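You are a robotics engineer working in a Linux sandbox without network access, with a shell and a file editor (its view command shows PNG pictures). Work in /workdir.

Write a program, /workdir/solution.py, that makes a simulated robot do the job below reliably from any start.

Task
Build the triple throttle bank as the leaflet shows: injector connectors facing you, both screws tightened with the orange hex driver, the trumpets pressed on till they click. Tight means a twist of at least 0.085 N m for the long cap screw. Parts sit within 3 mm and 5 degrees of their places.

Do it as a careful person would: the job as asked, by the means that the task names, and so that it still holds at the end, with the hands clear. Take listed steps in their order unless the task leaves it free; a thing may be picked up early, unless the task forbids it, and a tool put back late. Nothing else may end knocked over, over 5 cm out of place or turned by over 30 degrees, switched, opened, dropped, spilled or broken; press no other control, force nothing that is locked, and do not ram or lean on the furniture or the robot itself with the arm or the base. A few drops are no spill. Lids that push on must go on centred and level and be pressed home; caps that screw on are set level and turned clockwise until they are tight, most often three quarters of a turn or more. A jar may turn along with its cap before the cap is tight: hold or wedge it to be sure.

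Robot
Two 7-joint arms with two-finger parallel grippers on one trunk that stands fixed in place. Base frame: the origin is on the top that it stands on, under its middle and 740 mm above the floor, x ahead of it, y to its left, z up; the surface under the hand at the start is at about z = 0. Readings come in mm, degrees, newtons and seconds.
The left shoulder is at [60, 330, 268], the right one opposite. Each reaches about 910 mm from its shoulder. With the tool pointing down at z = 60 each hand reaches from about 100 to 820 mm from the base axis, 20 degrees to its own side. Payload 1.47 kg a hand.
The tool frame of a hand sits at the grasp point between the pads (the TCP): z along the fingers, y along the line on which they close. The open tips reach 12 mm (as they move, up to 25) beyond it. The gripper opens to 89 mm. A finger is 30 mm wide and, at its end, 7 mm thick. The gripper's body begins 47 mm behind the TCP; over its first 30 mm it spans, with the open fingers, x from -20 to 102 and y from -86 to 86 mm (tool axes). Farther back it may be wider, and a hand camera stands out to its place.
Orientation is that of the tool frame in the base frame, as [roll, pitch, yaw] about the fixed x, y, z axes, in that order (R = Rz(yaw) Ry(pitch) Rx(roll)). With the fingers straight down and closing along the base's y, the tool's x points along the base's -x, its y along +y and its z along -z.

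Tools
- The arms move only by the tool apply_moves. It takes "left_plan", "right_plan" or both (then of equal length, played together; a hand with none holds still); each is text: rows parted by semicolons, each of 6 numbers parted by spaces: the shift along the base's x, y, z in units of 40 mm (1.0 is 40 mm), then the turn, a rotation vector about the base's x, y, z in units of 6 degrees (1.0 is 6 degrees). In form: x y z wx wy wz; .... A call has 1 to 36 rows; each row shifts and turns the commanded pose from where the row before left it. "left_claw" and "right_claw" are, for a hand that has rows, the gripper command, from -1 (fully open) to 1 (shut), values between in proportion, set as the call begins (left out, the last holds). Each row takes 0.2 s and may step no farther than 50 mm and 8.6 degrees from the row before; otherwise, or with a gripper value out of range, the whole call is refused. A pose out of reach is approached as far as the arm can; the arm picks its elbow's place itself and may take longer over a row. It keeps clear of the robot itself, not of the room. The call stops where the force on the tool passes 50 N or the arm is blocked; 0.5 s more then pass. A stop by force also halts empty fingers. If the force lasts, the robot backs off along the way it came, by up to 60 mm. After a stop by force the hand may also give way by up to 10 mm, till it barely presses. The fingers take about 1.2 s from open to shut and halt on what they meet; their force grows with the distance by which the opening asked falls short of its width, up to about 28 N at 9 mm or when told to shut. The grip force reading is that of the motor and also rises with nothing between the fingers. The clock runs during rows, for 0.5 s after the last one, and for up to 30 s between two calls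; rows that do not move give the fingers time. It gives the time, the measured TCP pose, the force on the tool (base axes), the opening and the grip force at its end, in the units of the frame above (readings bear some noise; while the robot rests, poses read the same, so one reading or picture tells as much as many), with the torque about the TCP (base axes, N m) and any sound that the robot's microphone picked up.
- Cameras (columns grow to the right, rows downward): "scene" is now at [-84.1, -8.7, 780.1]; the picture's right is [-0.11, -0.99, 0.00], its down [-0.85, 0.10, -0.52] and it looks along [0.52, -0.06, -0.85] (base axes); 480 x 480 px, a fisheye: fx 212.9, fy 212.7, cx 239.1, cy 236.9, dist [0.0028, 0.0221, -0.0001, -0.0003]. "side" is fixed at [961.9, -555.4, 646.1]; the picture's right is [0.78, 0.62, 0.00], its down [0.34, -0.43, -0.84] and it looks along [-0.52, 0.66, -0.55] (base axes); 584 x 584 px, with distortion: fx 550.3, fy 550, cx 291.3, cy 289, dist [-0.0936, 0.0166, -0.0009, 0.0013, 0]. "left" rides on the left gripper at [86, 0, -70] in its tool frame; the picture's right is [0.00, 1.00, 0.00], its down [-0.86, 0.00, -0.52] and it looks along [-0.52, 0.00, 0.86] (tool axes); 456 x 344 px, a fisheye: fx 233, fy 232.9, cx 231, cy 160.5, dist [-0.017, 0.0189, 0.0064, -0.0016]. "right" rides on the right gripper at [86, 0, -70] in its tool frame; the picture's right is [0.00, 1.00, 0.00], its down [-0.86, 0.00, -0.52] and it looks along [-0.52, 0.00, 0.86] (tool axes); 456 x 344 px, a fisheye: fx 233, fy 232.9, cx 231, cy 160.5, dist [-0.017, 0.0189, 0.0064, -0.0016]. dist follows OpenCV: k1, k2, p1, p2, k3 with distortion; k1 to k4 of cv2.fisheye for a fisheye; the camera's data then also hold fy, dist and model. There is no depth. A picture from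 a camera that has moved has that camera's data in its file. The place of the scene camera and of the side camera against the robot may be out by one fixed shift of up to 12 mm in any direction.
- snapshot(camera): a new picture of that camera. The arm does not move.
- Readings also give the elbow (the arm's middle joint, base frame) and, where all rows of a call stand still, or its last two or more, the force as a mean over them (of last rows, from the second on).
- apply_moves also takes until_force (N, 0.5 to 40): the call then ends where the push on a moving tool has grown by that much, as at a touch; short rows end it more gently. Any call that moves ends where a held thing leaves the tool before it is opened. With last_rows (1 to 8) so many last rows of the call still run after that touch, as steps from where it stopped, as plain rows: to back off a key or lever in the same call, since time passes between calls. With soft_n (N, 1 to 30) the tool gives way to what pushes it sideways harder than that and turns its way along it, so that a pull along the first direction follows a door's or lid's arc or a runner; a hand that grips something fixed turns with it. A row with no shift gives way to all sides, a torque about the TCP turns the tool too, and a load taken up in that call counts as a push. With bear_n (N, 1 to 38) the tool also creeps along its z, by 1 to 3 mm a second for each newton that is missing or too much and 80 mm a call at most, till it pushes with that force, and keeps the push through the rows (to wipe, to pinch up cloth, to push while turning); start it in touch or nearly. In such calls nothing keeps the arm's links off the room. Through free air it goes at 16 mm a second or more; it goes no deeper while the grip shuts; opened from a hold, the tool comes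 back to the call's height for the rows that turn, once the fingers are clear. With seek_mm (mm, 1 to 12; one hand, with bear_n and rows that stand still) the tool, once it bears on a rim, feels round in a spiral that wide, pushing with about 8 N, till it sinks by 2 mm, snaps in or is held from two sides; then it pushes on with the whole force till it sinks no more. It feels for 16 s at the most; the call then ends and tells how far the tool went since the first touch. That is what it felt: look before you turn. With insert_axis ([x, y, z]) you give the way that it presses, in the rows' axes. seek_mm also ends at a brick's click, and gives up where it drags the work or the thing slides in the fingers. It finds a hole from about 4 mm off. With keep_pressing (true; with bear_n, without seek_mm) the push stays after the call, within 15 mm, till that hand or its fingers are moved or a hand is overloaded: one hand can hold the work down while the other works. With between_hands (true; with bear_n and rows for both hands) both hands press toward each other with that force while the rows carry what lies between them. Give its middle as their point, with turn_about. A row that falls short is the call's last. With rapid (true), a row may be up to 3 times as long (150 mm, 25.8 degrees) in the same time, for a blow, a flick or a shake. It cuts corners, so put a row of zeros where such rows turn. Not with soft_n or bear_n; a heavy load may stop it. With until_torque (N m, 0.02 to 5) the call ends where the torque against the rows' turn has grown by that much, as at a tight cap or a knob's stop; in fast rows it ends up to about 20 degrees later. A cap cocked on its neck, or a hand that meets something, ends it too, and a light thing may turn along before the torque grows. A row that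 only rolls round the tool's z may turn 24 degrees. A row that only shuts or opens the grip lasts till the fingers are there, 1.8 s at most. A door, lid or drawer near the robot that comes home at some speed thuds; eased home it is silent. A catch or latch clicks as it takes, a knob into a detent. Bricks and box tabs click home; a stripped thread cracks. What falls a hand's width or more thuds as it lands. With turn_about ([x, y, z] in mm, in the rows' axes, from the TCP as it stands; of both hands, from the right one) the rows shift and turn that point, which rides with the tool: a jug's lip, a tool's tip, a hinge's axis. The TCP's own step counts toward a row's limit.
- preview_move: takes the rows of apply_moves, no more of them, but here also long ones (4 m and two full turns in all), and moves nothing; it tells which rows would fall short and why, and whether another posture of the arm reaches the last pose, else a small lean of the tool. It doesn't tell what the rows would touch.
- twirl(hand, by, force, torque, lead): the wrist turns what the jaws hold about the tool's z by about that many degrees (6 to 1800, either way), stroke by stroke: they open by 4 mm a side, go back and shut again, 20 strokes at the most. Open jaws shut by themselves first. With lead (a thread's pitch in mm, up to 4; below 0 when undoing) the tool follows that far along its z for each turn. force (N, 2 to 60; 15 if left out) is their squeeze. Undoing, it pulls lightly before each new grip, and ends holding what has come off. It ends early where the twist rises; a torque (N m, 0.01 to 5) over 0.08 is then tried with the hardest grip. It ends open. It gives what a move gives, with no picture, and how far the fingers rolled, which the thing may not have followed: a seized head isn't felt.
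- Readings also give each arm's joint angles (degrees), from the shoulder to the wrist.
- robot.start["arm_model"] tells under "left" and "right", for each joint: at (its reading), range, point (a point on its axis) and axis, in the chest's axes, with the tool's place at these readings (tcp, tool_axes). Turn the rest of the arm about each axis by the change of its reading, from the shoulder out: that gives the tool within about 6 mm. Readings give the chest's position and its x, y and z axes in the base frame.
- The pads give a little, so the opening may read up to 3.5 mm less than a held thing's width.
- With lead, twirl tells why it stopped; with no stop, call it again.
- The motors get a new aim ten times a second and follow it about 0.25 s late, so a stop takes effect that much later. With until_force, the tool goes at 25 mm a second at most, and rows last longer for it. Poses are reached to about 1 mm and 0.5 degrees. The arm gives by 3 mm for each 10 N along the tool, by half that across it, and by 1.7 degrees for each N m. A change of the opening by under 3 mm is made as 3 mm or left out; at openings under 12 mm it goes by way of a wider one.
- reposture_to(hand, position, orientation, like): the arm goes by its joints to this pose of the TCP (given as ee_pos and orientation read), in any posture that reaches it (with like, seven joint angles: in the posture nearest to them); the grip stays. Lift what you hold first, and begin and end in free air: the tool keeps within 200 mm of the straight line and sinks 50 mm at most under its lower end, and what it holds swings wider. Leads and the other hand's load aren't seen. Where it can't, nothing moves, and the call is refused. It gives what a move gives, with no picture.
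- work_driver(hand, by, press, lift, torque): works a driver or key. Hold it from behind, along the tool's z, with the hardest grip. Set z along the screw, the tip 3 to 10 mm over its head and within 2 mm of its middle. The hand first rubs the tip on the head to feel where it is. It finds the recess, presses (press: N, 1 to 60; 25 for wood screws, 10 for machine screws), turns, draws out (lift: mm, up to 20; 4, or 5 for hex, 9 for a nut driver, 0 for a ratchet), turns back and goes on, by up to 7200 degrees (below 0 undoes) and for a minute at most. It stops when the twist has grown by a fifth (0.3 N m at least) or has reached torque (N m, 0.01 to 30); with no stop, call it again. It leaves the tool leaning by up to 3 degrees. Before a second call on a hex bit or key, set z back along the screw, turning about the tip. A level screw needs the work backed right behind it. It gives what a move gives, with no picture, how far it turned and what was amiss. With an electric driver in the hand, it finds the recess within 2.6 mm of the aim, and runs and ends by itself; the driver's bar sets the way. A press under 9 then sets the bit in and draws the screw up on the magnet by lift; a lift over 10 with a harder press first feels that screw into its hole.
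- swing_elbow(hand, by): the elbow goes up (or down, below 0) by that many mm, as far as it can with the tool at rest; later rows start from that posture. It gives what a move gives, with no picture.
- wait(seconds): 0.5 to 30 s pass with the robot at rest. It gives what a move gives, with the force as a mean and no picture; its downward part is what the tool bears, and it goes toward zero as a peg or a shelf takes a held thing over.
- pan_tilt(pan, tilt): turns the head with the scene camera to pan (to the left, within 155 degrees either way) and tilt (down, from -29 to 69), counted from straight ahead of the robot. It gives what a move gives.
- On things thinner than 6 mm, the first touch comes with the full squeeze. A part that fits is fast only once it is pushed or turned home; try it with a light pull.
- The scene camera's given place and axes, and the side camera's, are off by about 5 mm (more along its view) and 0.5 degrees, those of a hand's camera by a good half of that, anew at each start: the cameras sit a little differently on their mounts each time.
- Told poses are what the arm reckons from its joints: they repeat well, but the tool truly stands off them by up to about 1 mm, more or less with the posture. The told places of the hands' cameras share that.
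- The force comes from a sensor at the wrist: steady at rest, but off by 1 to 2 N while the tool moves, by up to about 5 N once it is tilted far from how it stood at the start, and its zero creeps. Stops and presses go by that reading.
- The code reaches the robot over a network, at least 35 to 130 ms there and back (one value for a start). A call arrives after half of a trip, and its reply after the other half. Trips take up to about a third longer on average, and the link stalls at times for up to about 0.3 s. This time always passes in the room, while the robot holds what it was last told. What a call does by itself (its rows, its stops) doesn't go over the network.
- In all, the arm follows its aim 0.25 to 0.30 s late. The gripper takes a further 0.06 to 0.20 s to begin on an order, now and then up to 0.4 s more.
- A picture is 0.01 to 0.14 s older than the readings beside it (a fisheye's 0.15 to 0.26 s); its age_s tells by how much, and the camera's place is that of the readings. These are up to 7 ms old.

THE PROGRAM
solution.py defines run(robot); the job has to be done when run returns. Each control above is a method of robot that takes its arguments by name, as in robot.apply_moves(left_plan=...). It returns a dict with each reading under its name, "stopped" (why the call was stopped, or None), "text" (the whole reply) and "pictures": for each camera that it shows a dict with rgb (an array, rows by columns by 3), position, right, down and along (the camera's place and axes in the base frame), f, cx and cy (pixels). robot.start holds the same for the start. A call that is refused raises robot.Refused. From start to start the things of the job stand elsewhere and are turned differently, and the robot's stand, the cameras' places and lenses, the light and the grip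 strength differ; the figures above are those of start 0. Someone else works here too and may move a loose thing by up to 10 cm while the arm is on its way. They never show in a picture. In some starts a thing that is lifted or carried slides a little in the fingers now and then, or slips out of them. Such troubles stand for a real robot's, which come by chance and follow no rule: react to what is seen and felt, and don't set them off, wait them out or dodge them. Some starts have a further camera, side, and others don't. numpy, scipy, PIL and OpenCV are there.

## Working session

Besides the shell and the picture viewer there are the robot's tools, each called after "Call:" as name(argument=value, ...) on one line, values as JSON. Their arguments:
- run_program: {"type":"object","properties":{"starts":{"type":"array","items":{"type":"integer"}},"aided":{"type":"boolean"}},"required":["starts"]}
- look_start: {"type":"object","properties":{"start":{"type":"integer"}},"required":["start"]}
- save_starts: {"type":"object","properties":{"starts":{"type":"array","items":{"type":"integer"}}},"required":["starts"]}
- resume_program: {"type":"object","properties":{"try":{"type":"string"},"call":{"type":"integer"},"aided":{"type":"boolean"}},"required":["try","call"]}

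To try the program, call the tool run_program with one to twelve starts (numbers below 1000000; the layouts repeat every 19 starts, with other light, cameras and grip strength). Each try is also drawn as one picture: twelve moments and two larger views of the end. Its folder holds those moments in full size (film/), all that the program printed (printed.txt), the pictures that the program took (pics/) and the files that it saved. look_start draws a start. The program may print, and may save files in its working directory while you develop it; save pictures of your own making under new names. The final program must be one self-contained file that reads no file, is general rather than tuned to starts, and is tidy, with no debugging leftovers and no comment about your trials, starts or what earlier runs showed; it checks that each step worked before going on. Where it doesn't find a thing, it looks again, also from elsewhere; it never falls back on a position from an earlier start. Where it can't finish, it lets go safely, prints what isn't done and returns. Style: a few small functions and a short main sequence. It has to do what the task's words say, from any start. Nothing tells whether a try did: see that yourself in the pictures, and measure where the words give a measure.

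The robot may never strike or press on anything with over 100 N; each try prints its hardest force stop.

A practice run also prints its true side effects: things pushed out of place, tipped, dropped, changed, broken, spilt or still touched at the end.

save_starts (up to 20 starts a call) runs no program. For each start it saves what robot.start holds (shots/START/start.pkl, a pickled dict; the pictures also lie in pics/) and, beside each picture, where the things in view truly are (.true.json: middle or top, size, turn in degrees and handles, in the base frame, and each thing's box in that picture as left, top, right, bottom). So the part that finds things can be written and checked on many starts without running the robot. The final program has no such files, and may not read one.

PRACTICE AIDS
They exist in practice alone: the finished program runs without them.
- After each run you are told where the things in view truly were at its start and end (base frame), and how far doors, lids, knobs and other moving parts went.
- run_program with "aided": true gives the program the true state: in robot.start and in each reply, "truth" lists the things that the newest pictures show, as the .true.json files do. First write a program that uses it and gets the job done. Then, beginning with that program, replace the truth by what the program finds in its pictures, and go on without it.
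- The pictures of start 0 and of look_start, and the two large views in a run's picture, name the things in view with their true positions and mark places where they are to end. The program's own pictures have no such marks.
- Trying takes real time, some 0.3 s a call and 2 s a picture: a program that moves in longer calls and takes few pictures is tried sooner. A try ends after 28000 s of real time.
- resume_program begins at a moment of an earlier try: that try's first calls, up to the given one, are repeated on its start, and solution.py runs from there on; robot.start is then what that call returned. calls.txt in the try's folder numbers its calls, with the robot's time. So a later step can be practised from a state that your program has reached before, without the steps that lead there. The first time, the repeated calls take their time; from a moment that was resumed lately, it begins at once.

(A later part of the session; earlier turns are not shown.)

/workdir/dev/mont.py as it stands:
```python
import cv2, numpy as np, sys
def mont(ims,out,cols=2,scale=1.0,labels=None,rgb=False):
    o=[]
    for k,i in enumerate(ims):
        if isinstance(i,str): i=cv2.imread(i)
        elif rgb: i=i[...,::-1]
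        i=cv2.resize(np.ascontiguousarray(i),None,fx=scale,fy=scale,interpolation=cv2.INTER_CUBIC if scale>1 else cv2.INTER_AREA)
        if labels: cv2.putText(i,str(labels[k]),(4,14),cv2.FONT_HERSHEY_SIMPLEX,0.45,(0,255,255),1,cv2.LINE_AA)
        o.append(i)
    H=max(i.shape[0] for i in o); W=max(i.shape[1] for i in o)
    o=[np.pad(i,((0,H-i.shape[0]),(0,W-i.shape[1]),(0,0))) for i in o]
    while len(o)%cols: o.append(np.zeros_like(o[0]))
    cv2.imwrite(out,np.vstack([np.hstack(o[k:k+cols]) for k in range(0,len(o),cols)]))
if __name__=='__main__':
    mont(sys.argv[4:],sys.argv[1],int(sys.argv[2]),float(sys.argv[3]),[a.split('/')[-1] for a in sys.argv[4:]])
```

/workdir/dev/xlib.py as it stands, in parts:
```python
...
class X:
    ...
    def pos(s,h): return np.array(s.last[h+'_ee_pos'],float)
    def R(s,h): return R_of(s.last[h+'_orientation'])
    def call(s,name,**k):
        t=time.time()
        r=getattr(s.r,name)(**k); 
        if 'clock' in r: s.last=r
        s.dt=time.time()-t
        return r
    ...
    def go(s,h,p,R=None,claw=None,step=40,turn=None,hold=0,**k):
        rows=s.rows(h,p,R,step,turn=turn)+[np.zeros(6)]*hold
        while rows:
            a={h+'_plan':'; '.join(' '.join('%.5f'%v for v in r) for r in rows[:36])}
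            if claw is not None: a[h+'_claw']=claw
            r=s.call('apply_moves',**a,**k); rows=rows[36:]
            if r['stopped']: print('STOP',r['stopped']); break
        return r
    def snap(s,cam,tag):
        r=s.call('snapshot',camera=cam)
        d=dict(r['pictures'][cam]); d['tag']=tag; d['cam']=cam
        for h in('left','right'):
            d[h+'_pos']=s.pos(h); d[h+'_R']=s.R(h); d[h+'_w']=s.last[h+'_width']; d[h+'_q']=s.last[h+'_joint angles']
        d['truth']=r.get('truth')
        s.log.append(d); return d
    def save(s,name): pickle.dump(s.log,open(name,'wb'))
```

View /workdir/my/a.png

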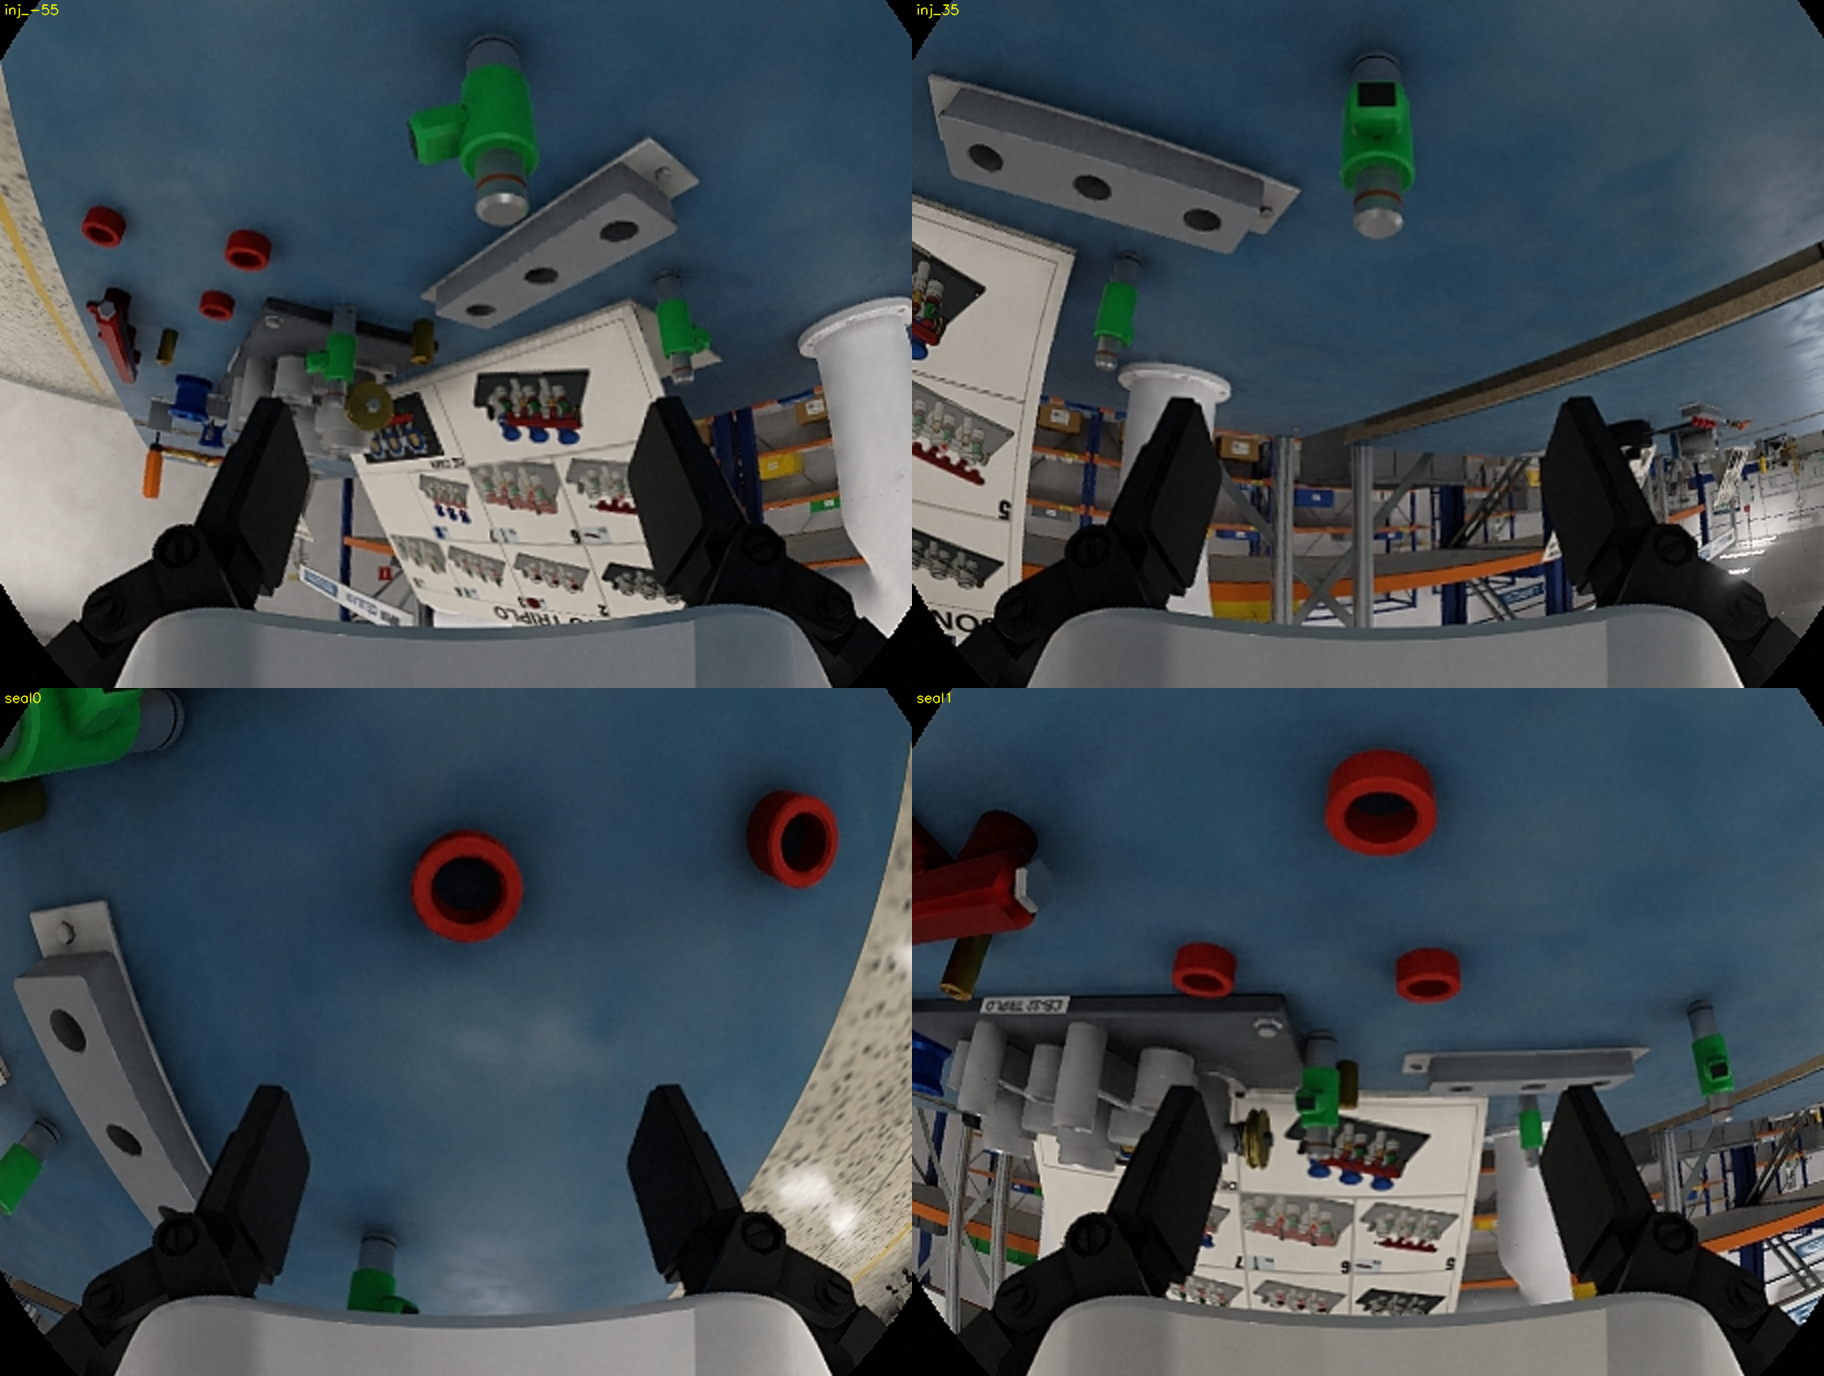

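View /workdir/my/b.png

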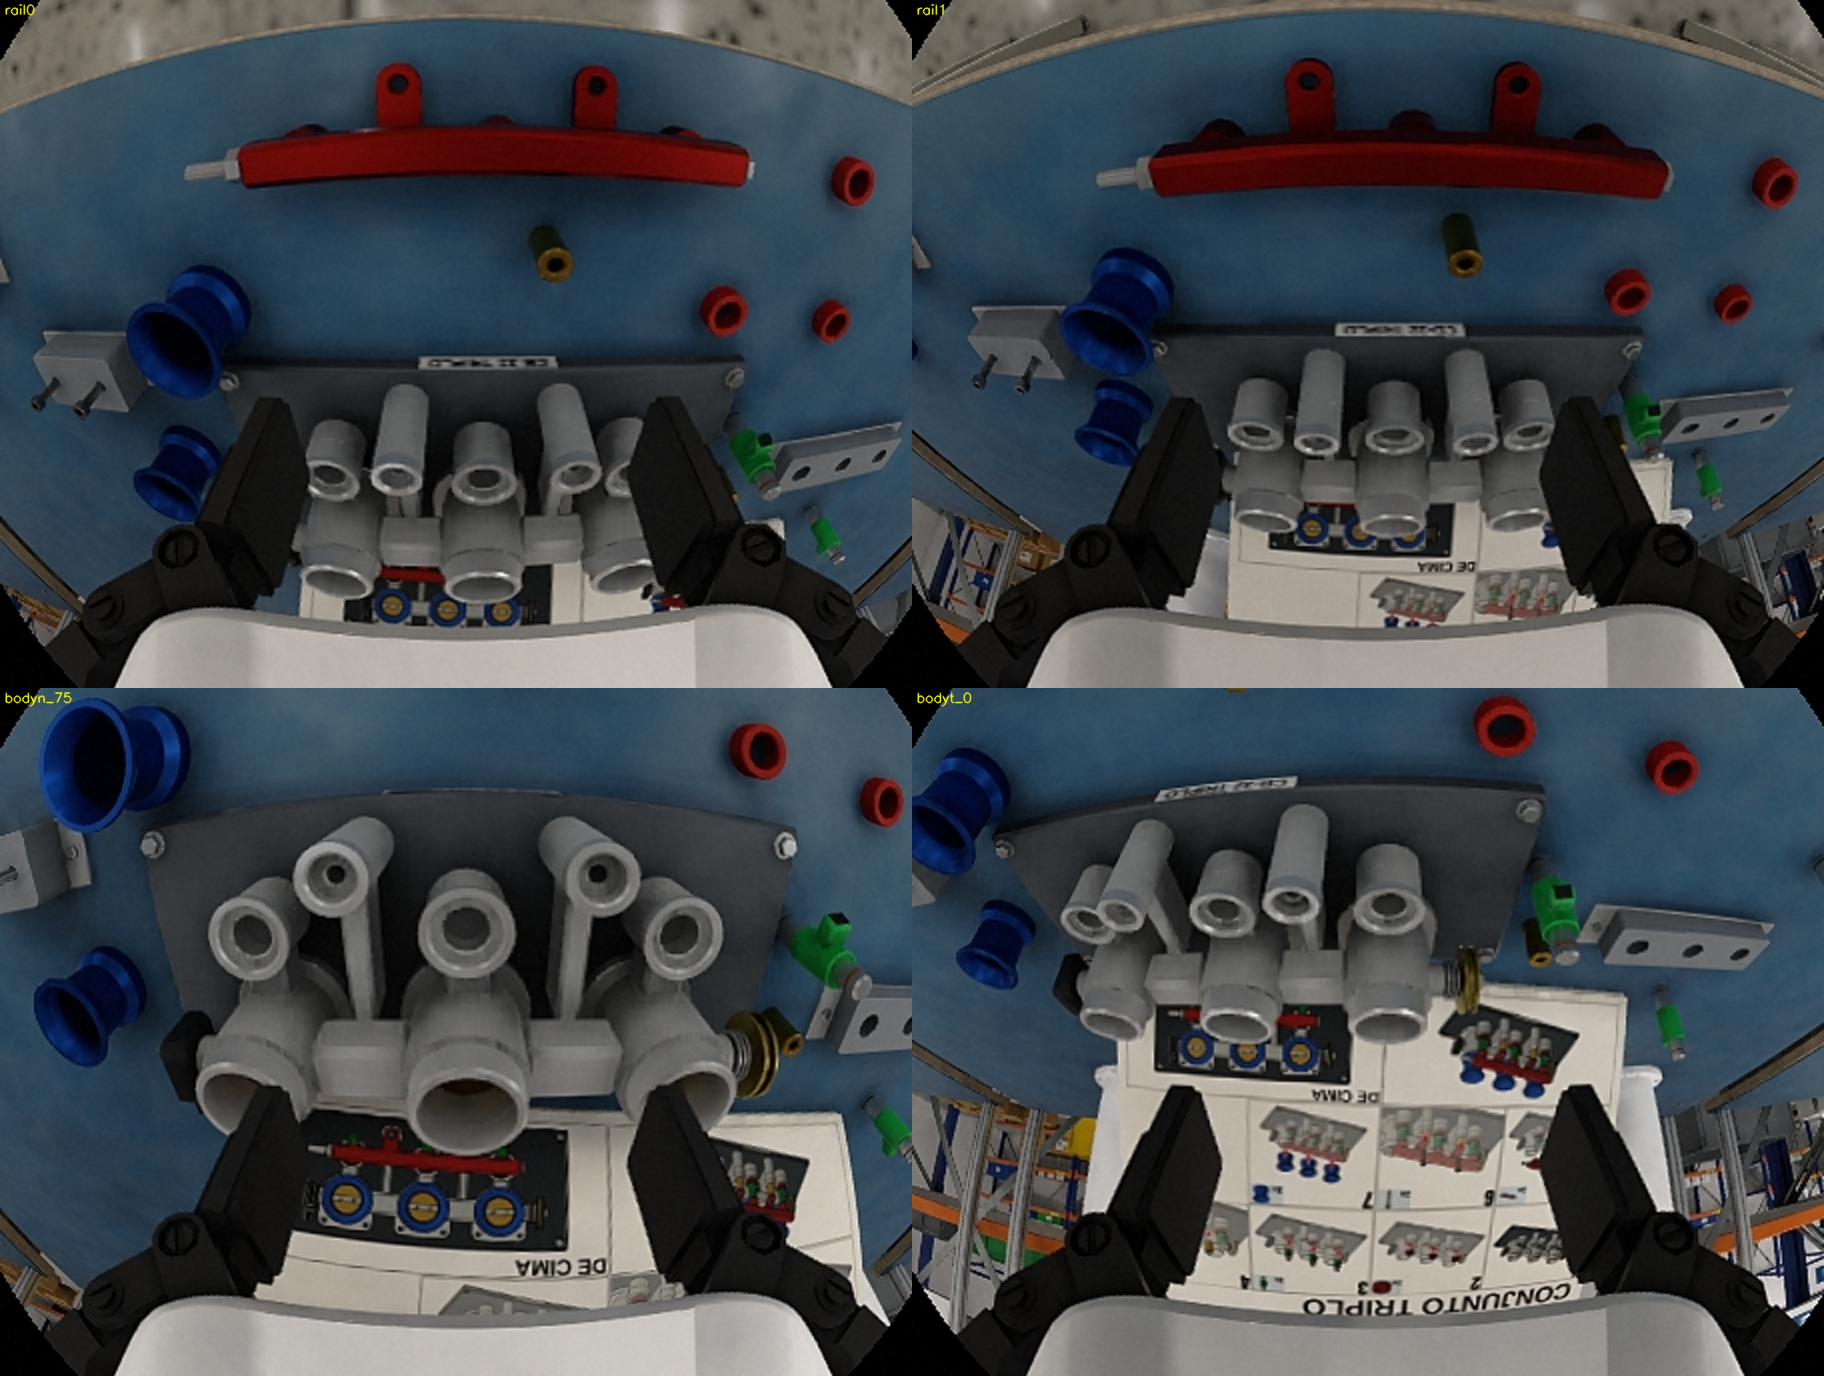

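View /workdir/my/c.png

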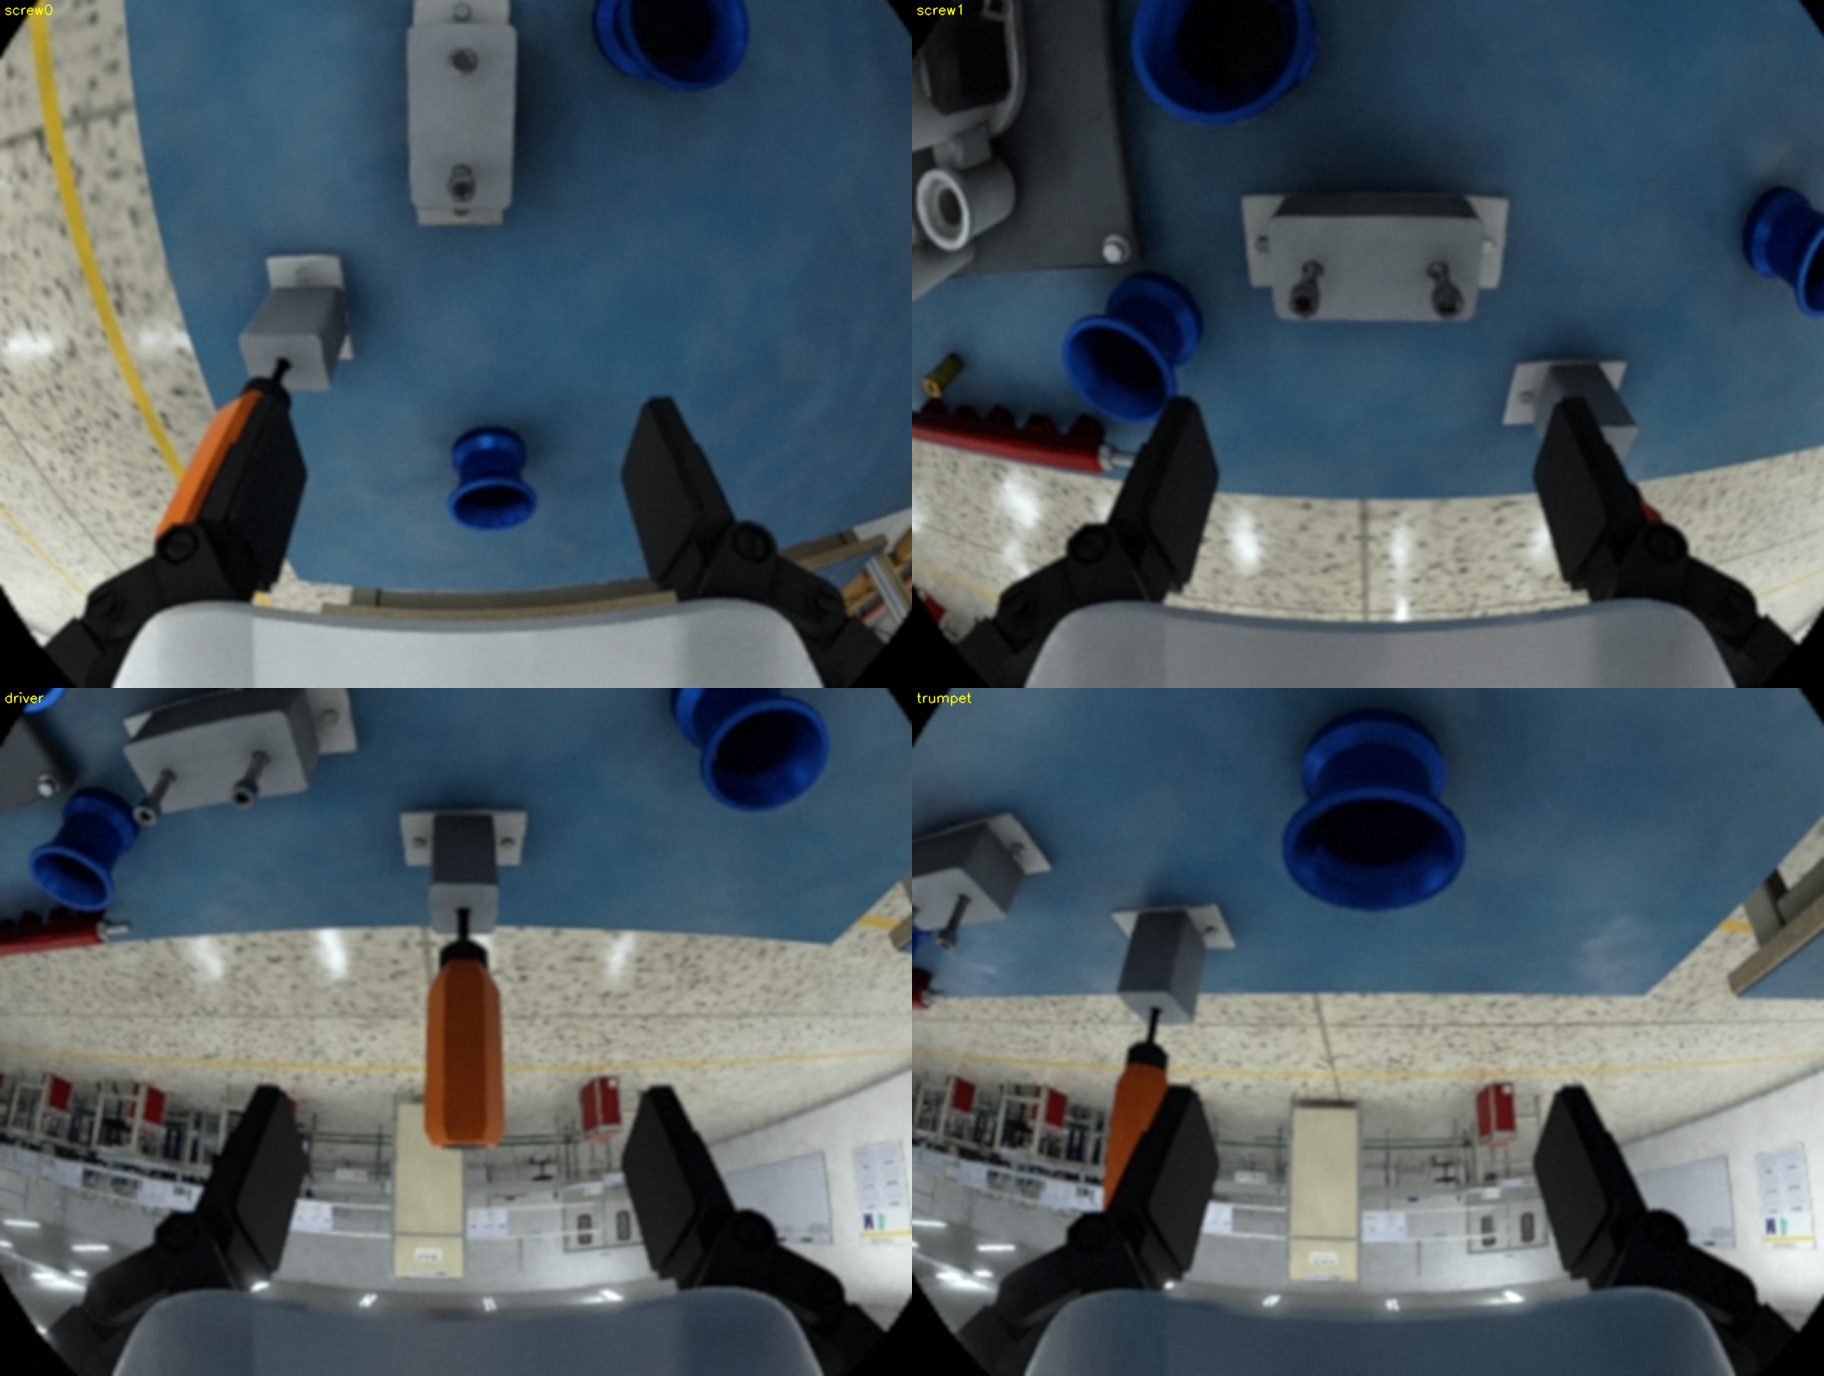

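```bash
cd /workdir; cat > dev/vis.py <<'E'
import numpy as np, cv2, pickle
from scipy.spatial.transform import Rotation as Rot
from scipy import ndimage as ndi, optimize
class Cam:
    def __init__(s,d,corr=None):
        s.d=d; s.rgb=d['rgb']; s.f=d['f']; s.fy=d.get('fy',d['f']); s.cx=d['cx']; s.cy=d['cy']; s.k=np.array(d['dist']); s.model=d['model']
        M=np.array([d['right'],d['down'],d['along']],float).T
        u,_,vt=np.linalg.svd(M); s.M0=u@vt; s.p0=np.array(d['position'],float); s.set(corr)
    def set(s,corr):
        corr=np.zeros(6) if corr is None else corr
        s.p=s.p0+s.M0@corr[:3]; s.M=s.M0@Rot.from_rotvec(np.radians(corr[3:])).as_matrix(); return s
    def proj(s,P):
        q=(np.asarray(P,float)-s.p)@s.M
        r=np.hypot(q[...,0],q[...,1])+1e-12
        if s.model=='fisheye':
            t=np.arctan2(r,q[...,2]); t2=t*t
            g=t*(1+t2*(s.k[0]+t2*(s.k[1]+t2*(s.k[2]+t2*s.k[3]))))/r
            return np.stack([s.f*g*q[...,0]+s.cx,s.fy*g*q[...,1]+s.cy],-1)
        x=q[...,0]/q[...,2]; y=q[...,1]/q[...,2]; r2=x*x+y*y; k=s.k
        g=1+r2*(k[0]+r2*(k[1]+r2*k[4]))
        return np.stack([s.f*(x*g+2*k[2]*x*y+k[3]*(r2+2*x*x))+s.cx,s.fy*(y*g+k[2]*(r2+2*y*y)+2*k[3]*x*y)+s.cy],-1)
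    def ray(s,uv):
        uv=np.asarray(uv,float); x=(uv[...,0]-s.cx)/s.f; y=(uv[...,1]-s.cy)/s.fy
        r=np.hypot(x,y)+1e-12; t=r.copy()
        for _ in range(10):
            t2=t*t; t=r/(1+t2*(s.k[0]+t2*(s.k[1]+t2*(s.k[2]+t2*s.k[3]))))
        return np.stack([np.sin(t)*x/r,np.sin(t)*y/r,np.cos(t)],-1)@s.M.T
    def at_z(s,uv,z):
        d=s.ray(uv); return s.p+d*((z-s.p[2])/d[...,2])[...,None]
    def plane(s,o,u,v,nu,nv):
        a,b=np.meshgrid(np.arange(nu),np.arange(nv))
        uv=s.proj(np.array(o)+a[...,None]*np.array(u)+b[...,None]*np.array(v)).astype(np.float32)
        return cv2.remap(s.rgb,uv[...,0],uv[...,1],cv2.INTER_CUBIC)
def tri(cams,uvs):
    A=np.zeros((3,3)); b=np.zeros(3)
    for c,uv in zip(cams,uvs):
        d=c.ray(uv); P=np.eye(3)-np.outer(d,d); A+=P; b+=P@c.p
    return np.linalg.solve(A,b)
def load(f): return pickle.load(open(f,'rb'))
def circ(c,r,n=48):
    a=np.arange(n)*2*np.pi/n
    return np.array(c,float)+r*np.c_[np.cos(a),np.sin(a),0*a]
def draw(cam,curves,scale=3,box=None,col=(255,255,0),gain=1.0):
    im=cv2.resize(np.clip(cam.rgb*gain,0,255).astype(np.uint8),None,fx=scale,fy=scale,interpolation=cv2.INTER_CUBIC)
    for P in curves:
        for u,v in (cam.proj(P)+0.5)*scale-0.5:
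            if 0<=u<im.shape[1]-1 and 0<=v<im.shape[0]-1: im[int(round(v)),int(round(u))]=col
    if box is not None: im=im[box[1]*scale:box[3]*scale,box[0]*scale:box[2]*scale]
    return im
E
cat > dev/t1.py <<'E'
import sys; sys.path.insert(0,'/workdir/dev')
from vis import *
L={d['tag']:d for d in load('runs/003_start0/log.pkl')}; L.update({'o'+d['tag']:d for d in load('runs/002_start0/log.pkl')})
A=Cam(L['bodyn_75']); B=Cam(L['rail0']); C=Cam(L['obody180']); D=Cam(L['obody0_70'])
f=lambda u,v,ox=0,oy=0:((u-ox)/2-0.25,(v-oy)/2-0.25)
print('seat',tri([A,B,C,D],[f(467,927,0,688),f(485,478),f(1393,980,912,688),f(1365,214,912)]))
print('post',tri([A,B,C,D],[f(603,877,0,688),f(577,473),f(1293,1058,912,688),f(1482,165,912)]))
print('post',tri([A,B,C,D],[f(331,878,0,688),f(397,477),f(1493,1057,912,688),f(1247,165,912)]))
print('bore',tri([A,B,C,D],[f(468,1110,0,688),f(484,582),f(1398,880,912,688),f(1367,375,912)]))
print('bolt',tri([A,B,C,D],[f(787,846,0,688),f(735,379),f(1124,1014,912,688),f(1662,139,912)]))
print('bolt',tri([A,B,C,D],[f(152,846,0,688),f(229,381),f(1639,1012,912,688),f(1085,142,912)]))
for d in L.values():
    if d['cam']=='side': continue
    h=d['cam']; c=Cam(d); R=d[h+'_R']
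    print(d['tag'],(R.T@(c.p-d[h+'_pos'])).round(2),Rot.from_matrix(R.T@c.M).as_euler('xyz',degrees=True).round(2)) if d['tag'] in('rail0','rail1','body_90','screw0','screw1','driver') else 0
E
python3 dev/t1.py
```

```text
seat [450.62880561  74.28325424  42.53642999]
post [475.69558245  33.97633019  62.27168255]
post [475.18539776 114.87160007  62.21764138]
bore [398.95889944  73.91592371  77.8481115 ]
bolt [486.83940101 -72.36170825  12.34285679]
bolt [485.47294436 216.40619516   9.99733893]
body_90 [ 86.78   0.4  -70.05] [-31.14  -0.    89.96]
rail0 [ 86.3   -0.24 -69.5 ] [-3.126e+01  3.000e-02  9.002e+01]
rail1 [ 86.52  -0.49 -69.5 ] [-3.120e+01  6.000e-02  9.006e+01]
screw0 [ 86.38   0.79 -69.05] [-3.118e+01  3.000e-02  8.997e+01]
screw1 [ 87.1   -0.17 -68.74] [-3.124e+01 -2.000e-02  9.007e+01]
driver [ 8.712e+01  5.000e-02 -7.006e+01] [-3.110e+01 -9.000e-02  9.007e+01]
```

```bash
cd /workdir; cat > solution.py <<'E'
import sys; sys.path.insert(0,'/workdir/dev')
from xlib import *
np.set_printoptions(precision=2,suppress=True,linewidth=160)
def run(robot):
    x=X(robot); h='right'
    p0=x.pos(h); cmd=p0.copy()
    def rep(tag):
        d=x.call('snapshot',camera=h)['pictures'][h]
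        M=np.array([d['right'],d['down'],d['along']]).T
        Rm=np.array([[0,-0.8557,-0.5174],[1,0,0],[0,-0.5174,0.8557]])
        R=M@Rm.T
        t=d['position']-R@np.array([86.5,0,-69.6])
        print(tag,'ee-cmd',x.pos(h)-cmd,'cam-cmd',t-cmd,x.last[h+'_orientation'],Rot.from_matrix(R).as_euler('xyz',degrees=True),x.last[h+'_contact_force'],x.last['clock'])
    rep('start')
    for d in ([80,0,0],[0,-100,0],[0,0,-100],[0.5,0,0],[0.5,0,0],[0,0.5,0],[0,0,0.5],[0,0,0],[0,0,0],[40,-60,30],[-40,60,-30],[3,0,0],[-3,0,0]):
        d=np.array(d,float); n=max(1,int(np.ceil(np.linalg.norm(d)/40))); cmd+=d
        x.call('apply_moves',right_plan=';'.join(['%f %f %f 0 0 0'%tuple(d/n/40)]*n))
        rep(str(d))
        x.call('wait',seconds=0.5); rep('   w')
    x.call('wait',seconds=3); rep('   w3')
    for c in (0,0.5,0.7,0.9,1,0.8,0.2,-1):
        r=x.call('apply_moves',right_plan='0 0 0 0 0 0',right_claw=c); print(c,r['right_width'],r['right_grip_force'],r['clock']); x.snap(h,f'claw{c}'); x.snap('side',f'side{c}')
    print(robot.preview_move(right_plan='5 0 0 0 0 0; 10 0 0 0 0 0'))
    x.save('log.pkl')
E
```

```text
(no output)
```

Call:
run_program(starts=[0])

```text
start 0: the program ran to its end; ended at 47 s after 80 calls; force stops 0; side effects: none; picture: runs/004_start0/film.png
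truly, at the start (base frame, mm): seat seal middle [520.0, -141.0, 6.0], turned 170.0 degrees; rail injector middle [486.0, -298.0, 34.0], turned 125.0 degrees; seat seal middle [526.0, -53.0, 6.0], turned -125.0 degrees; rail injector middle [448.0, -90.0, 34.0], turned 101.0 degrees; seat seal middle [607.0, -121.0, 6.0], turned 161.0 degrees; rail injector middle [300.0, -252.0, 34.0], turned -69.0 degrees; rail spacer middle [560.0, 48.0, 15.0], turned -28.0 degrees; rail spacer middle [385.0, -102.0, 15.0], turned -65.0 degrees; fuel rail middle [617.0, 83.0, 16.0], turned 91.0 degrees; long cap screw middle [490.0, 303.0, 30.0], turned 90.0 degrees; long cap screw middle [490.0, 347.0, 30.0], turned 90.0 degrees; intake trumpet middle [409.0, 280.0, 23.0], turned 95.0 degrees; intake trumpet middle [471.0, 534.0, 23.0], turned 142.0 degrees; intake trumpet middle [527.0, 221.0, 23.0], turned -44.0 degrees; triple bank leaflet middle [227.0, 3.0, 133.0], turned 83.0 degrees; large hex driver middle [570.0, 425.0, 80.0], turned 90.0 degrees
truly, at the end (base frame, mm): seat seal middle [520.0, -141.0, 6.0], turned 170.0 degrees; rail injector middle [486.0, -298.0, 34.0], turned 125.0 degrees; seat seal middle [526.0, -53.0, 6.0], turned -125.0 degrees; rail injector middle [448.0, -90.0, 34.0], turned 101.0 degrees; seat seal middle [607.0, -121.0, 6.0], turned 161.0 degrees; rail injector middle [300.0, -252.0, 34.0], turned -69.0 degrees; rail spacer middle [560.0, 48.0, 15.0], turned -28.0 degrees; rail spacer middle [385.0, -102.0, 15.0], turned -65.0 degrees; fuel rail middle [617.0, 83.0, 16.0], turned 91.0 degrees; long cap screw middle [490.0, 303.0, 30.0], turned 90.0 degrees; long cap screw middle [490.0, 347.0, 30.0], turned 90.0 degrees; intake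 trumpet middle [409.0, 280.0, 23.0], turned 95.0 degrees; intake trumpet middle [471.0, 534.0, 23.0], turned 142.0 degrees; intake trumpet middle [527.0, 221.0, 23.0], turned -44.0 degrees; triple bank leaflet middle [227.0, 3.0, 133.0], turned 83.0 degrees; large hex driver middle [570.0, 425.0, 80.0], turned 90.0 degrees
d [0.34 0.2  0.22] [-179.9, -0.1, 180.0] [-179.89   -0.13  179.95] [-0.1, 0.7, 0.1] 14.3
[0.  0.  0.5] ee-cmd [-0.5 -0.3 -0.6] cam-cmd [ 0.34  0.2  -0.28] [-179.9, -0.1, 180.0] [-179.89   -0.13  179.95] [-0.2, 0.6, 0.3] 15.3
   w ee-cmd [-0.3  0.7  0.2] cam-cmd [0.53 1.31 0.4 ] [-179.9, -0.1, 180.0] [-179.91   -0.13  179.95] [-0.2, 0.4, 0.4] 16.5
[0. 0. 0.] ee-cmd [-0.3  0.7  0.2] cam-cmd [0.53 1.31 0.4 ] [-179.9, -0.1, 180.0] [-179.92   -0.13  179.95] [-0.2, 0.2, 0.4] 17.5
   w ee-cmd [-0.3  0.7  0.2] cam-cmd [0.53 1.31 0.4 ] [-179.9, -0.1, 180.0] [-179.92   -0.13  179.95] [-0.2, 0.3, 0.4] 18.7
[0. 0. 0.] ee-cmd [-0.3  0.7  0.2] cam-cmd [0.53 1.32 0.4 ] [-179.9, -0.1, 180.0] [-179.92   -0.13  179.95] [-0.1, 0.2, 0.5] 19.7
   w ee-cmd [-0.3  0.7  0.2] cam-cmd [0.53 1.31 0.4 ] [-179.9, -0.1, 180.0] [-179.92   -0.13  179.95] [-0.1, 0.5, 0.2] 20.9
[ 40. -60.  30.] ee-cmd [-0.4  0.2 -0.2] cam-cmd [0.52 0.15 0.08] [-180.0, -0.1, 180.0] [-179.97   -0.15  179.93] [-0.4, 0.2, 0.7] 22.1
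   w ee-cmd [-0.6  0.3 -0.5] cam-cmd [ 0.24  0.51 -0.2 ] [-179.9, -0.1, 180.0] [-179.91   -0.13  179.94] [0.0, 0.6, 0.2] 23.3
[-40.  60. -30.] ee-cmd [-0.2  0.7 -0.5] cam-cmd [ 0.37  1.03 -0.07] [-179.8, 0.0, 180.0] [-179.84   -0.11  179.95] [-0.2, 0.2, 0.2] 24.5
   w ee-cmd [ 0.2  0.3 -0.3] cam-cmd [0.74 0.7  0.11] [-179.9, -0.1, 180.0] [-179.91   -0.13  179.94] [0.1, 0.0, 0.3] 25.7
[3. 0. 0.] ee-cmd [ 0.3 -0.2 -0.3] cam-cmd [0.84 0.41 0.11] [-179.9, -0.1, 180.0] [-179.91   -0.13  179.94] [0.0, 0.4, 0.1] 26.7
   w ee-cmd [ 0.1 -0.1 -0.5] cam-cmd [0.64 0.52 0.01] [-179.9, -0.1, 180.0] [-179.91   -0.13  179.95] [0.1, 0.5, -0.1] 27.9
[-3.  0.  0.] ee-cmd [-0.3  0.4 -0.4] cam-cmd [0.22 0.74 0.08] [-179.9, -0.1, 180.0] [-179.9    -0.15  179.97] [0.2, 0.2, 0.4] 28.9
   w ee-cmd [-0.1  0.3 -0.4] cam-cmd [0.41 0.62 0.07] [-179.9, -0.1, 180.0] [-179.91   -0.15  179.96] [0.2, 0.2, 0.5] 30.1
   w3 ee-cmd [-0.1  0.3 -0.4] cam-cmd [0.41 0.62 0.07] [-179.9, -0.1, 180.0] [-179.9    -0.15  179.96] [0.2, 0.4, 0.5] 33.8
0 44.8 0.0 35.6
0.5 22.8 0.0 37.3
0.7 13.7 0.1 38.6
0.9 3.2 0.1 40.1
1 0.0 22.8 41.8
0.8 10.1 0.2 43.3
0.2 35.9 0.2 45.0
-1 88.7 0.1 46.9
{'stopped': None, 'text': 'right hand would fall short: row 2 (row 2: the arm is stretched; short by 346.0 mm and 0.0 degrees; no clear posture reaches the last pose from here)', 'right hand would fall short': 'row 2 (row 2: the arm is stretched; short by 346.0 mm and 0.0 degrees; no clear posture reaches the last pose from here)', 'pictures': {}}
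```

```bash
cd /workdir; cat runs/004_start0/printed.txt | cut -c1-900
```

```text
start ee-cmd [0. 0. 0.] cam-cmd [0.42 0.51 0.09] [-179.9, -0.1, 180.0] [-179.89   -0.14  179.96] [0.0, 0.0, 0.0] 0.0
[80.  0.  0.] ee-cmd [-0.1  0.1 -0.2] cam-cmd [ 0.96  0.28 -0.09] [-179.9, -0.2, 180.0] [-179.9   -0.2 -180. ] [0.0, 0.4, 0.3] 1.3
   w ee-cmd [-0.1  0.  -0.4] cam-cmd [0.66 0.34 0.04] [-179.9, -0.1, 180.0] [-179.91   -0.11  179.96] [0.1, 0.0, 0.2] 2.5
[   0. -100.    0.] ee-cmd [-0.5  0.  -0.4] cam-cmd [-0.08  0.03 -0.31] [-180.0, -0.1, 180.0] [-179.99   -0.14  179.9 ] [-0.4, -0.1, 0.2] 3.9
   w ee-cmd [-0.3  0.3 -0.3] cam-cmd [0.23 0.56 0.1 ] [-179.9, -0.1, 180.0] [-179.9    -0.13  179.92] [-0.2, 0.3, 0.0] 5.1
[   0.    0. -100.] ee-cmd [-0.1  0.5  0.3] cam-cmd [0.44 0.86 0.09] [-179.9, -0.1, 180.0] [-179.88   -0.21  179.94] [0.1, 0.3, 0.6] 6.5
   w ee-cmd [-0.4  0.4 -0.1] cam-cmd [0.43 0.8  0.09] [-179.9, -0.1, 180.0] [-179.92   -0.14  179.94] [-0.2, 0.2, 0.7] 7.7
[0.5 0.  0. ] ee-cmd [ 0.   0.1 -0.3] cam-cmd [0.82 0.58 0.09] [-179.9, -0.1, 180.0] [-179.89   -0.14  179.95] [-0.2, 0.6, 0.3] 8.7
   w ee-cmd [ 0.   0.2 -0.1] cam-cmd [0.84 0.7  0.22] [-179.9, -0.1, 180.0] [-179.89   -0.13  179.95] [-0.4, 0.6, 0.4] 9.9
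[0.5 0.  0. ] ee-cmd [-0.5  0.2 -0.1] cam-cmd [0.34 0.7  0.22] [-179.9, -0.1, 180.0] [-179.89   -0.13  179.95] [-0.5, 0.6, 0.5] 10.9
   w ee-cmd [-0.5  0.2 -0.2] cam-cmd [0.34 0.7  0.22] [-179.9, -0.1, 180.0] [-179.89   -0.13  179.95] [-0.3, 0.9, 0.4] 12.1
[0.  0.5 0. ] ee-cmd [-0.5 -0.3 -0.1] cam-cmd [0.34 0.2  0.22] [-179.9, -0.1, 180.0] [-179.89   -0.13  179.95] [-0.3, 0.6, 0.3] 13.1
   w ee-cmd [-0.5 -0.3 -0.1] cam-cmd [0.34 0.2  0.22] [-179.9, -0.1, 180.0] [-179.89   -0.13  179.95] [-0.1, 0.7, 0.1] 14.3
[0.  0.  0.5] ee-cmd [-0.5 -0.3 -0.6] cam-cmd [ 0.34  0.2  -0.28] [-179.9, -0.1, 180.0] [-179.89   -0.13  179.95] [-0.2, 0.6, 0.3] 15.3
   w ee-cmd [-0.3  0.7  0.2] cam-cmd [0.53 1.31 0.4 ] [-179.9, -0.1, 180.0] [-179.91   -0.13  179.95] [-0.2, 0.4, 0.4] 16.5
[0. 0. 0.] ee-cmd [-0.3  0.7  0.2] cam-cmd [0.53 1.31 0.4 ] [-179.9, -0.1, 180.0] [-179.92   -0.13  179.95] [-0.2, 0.2, 0.4] 17.5
   w ee-cmd [-0.3  0.7  0.2] cam-cmd [0.53 1.31 0.4 ] [-179.9, -0.1, 180.0] [-179.92   -0.13  179.95] [-0.2, 0.3, 0.4] 18.7
[0. 0. 0.] ee-cmd [-0.3  0.7  0.2] cam-cmd [0.53 1.32 0.4 ] [-179.9, -0.1, 180.0] [-179.92   -0.13  179.95] [-0.1, 0.2, 0.5] 19.7
   w ee-cmd [-0.3  0.7  0.2] cam-cmd [0.53 1.31 0.4 ] [-179.9, -0.1, 180.0] [-179.92   -0.13  179.95] [-0.1, 0.5, 0.2] 20.9
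[ 40. -60.  30.] ee-cmd [-0.4  0.2 -0.2] cam-cmd [0.52 0.15 0.08] [-180.0, -0.1, 180.0] [-179.97   -0.15  179.93] [-0.4, 0.2, 0.7] 22.1
   w ee-cmd [-0.6  0.3 -0.5] cam-cmd [ 0.24  0.51 -0.2 ] [-179.9, -0.1, 180.0] [-179.91   -0.13  179.94] [0.0, 0.6, 0.2] 23.3
[-40.  60. -30.] ee-cmd [-0.2  0.7 -0.5] cam-cmd [ 0.37  1.03 -0.07] [-179.8, 0.0, 180.0] [-179.84   -0.11  179.95] [-0.2, 0.2, 0.2] 24.5
   w ee-cmd [ 0.2  0.3 -0.3] cam-cmd [0.74 0.7  0.11] [-179.9, -0.1, 180.0] [-179.91   -0.13  179.94] [0.1, 0.0, 0.3] 25.7
[3. 0. 0.] ee-cmd [ 0.3 -0.2 -0.3] cam-cmd [0.84 0.41 0.11] [-179.9, -0.1, 180.0] [-179.91   -0.13  179.94] [0.0, 0.4, 0.1] 26.7
   w ee-cmd [ 0.1 -0.1 -0.5] cam-cmd [0.64 0.52 0.01] [-179.9, -0.1, 180.0] [-179.91   -0.13  179.95] [0.1, 0.5, -0.1] 27.9
[-3.  0.  0.] ee-cmd [-0.3  0.4 -0.4] cam-cmd [0.22 0.74 0.08] [-179.9, -0.1, 180.0] [-179.9    -0.15  179.97] [0.2, 0.2, 0.4] 28.9
   w ee-cmd [-0.1  0.3 -0.4] cam-cmd [0.41 0.62 0.07] [-179.9, -0.1, 180.0] [-179.91   -0.15  179.96] [0.2, 0.2, 0.5] 30.1
   w3 ee-cmd [-0.1  0.3 -0.4] cam-cmd [0.41 0.62 0.07] [-179.9, -0.1, 180.0] [-179.9    -0.15  179.96] [0.2, 0.4, 0.5] 33.8
0 44.8 0.0 35.6
0.5 22.8 0.0 37.3
0.7 13.7 0.1 38.6
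0.9 3.2 0.1 40.1
1 0.0 22.8 41.8
0.8 10.1 0.2 43.3
0.2 35.9 0.2 45.0
-1 88.7 0.1 46.9
{'stopped': None, 'text': 'right hand would fall short: row 2 (row 2: the arm is stretched; short by 346.0 mm and 0.0 degrees; no clear posture reaches the last pose from here)', 'right hand would fall short': 'row 2 (row 2: the arm is stretched; short by 346.0 mm and 0.0 degrees; no clear posture reaches the last pose from here)', 'pictures': {}}
```

```bash
cd /workdir; cat > dev/t2.py <<'E'
import sys; sys.path.insert(0,'/workdir/dev')
from vis import *
from mont import mont
L={d['tag']:d for d in load('runs/003_start0/log.pkl')}; L.update({'o'+d['tag']:d for d in load('runs/002_start0/log.pkl')})
ims=[]
for c,z,tags in (((450,75),42.5,['bodyn_75','obody0_70','rail0']),((475,35),62,['bodyn_0','bodyn_75','bodyt_0']),((399,75),78,['obody180','obody0_70','bodyt_75'])):
    for t in tags:
        im=Cam(L[t]).plane([c[0]-30,c[1]-30,z],[0,0.125,0],[0.125,0,0],480,480)
        for r in (5,10,15,20,25):
            for k in range(4): cv2.circle(im,(int(240+8*r*np.cos(k*np.pi/2)),int(240+8*r*np.sin(k*np.pi/2))),1,(255,0,0),-1)
        ims.append(im)
mont(ims,'my/a.png',3,1,rgb=True)
E
python3 dev/t2.py
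```

```text
(no output)
```

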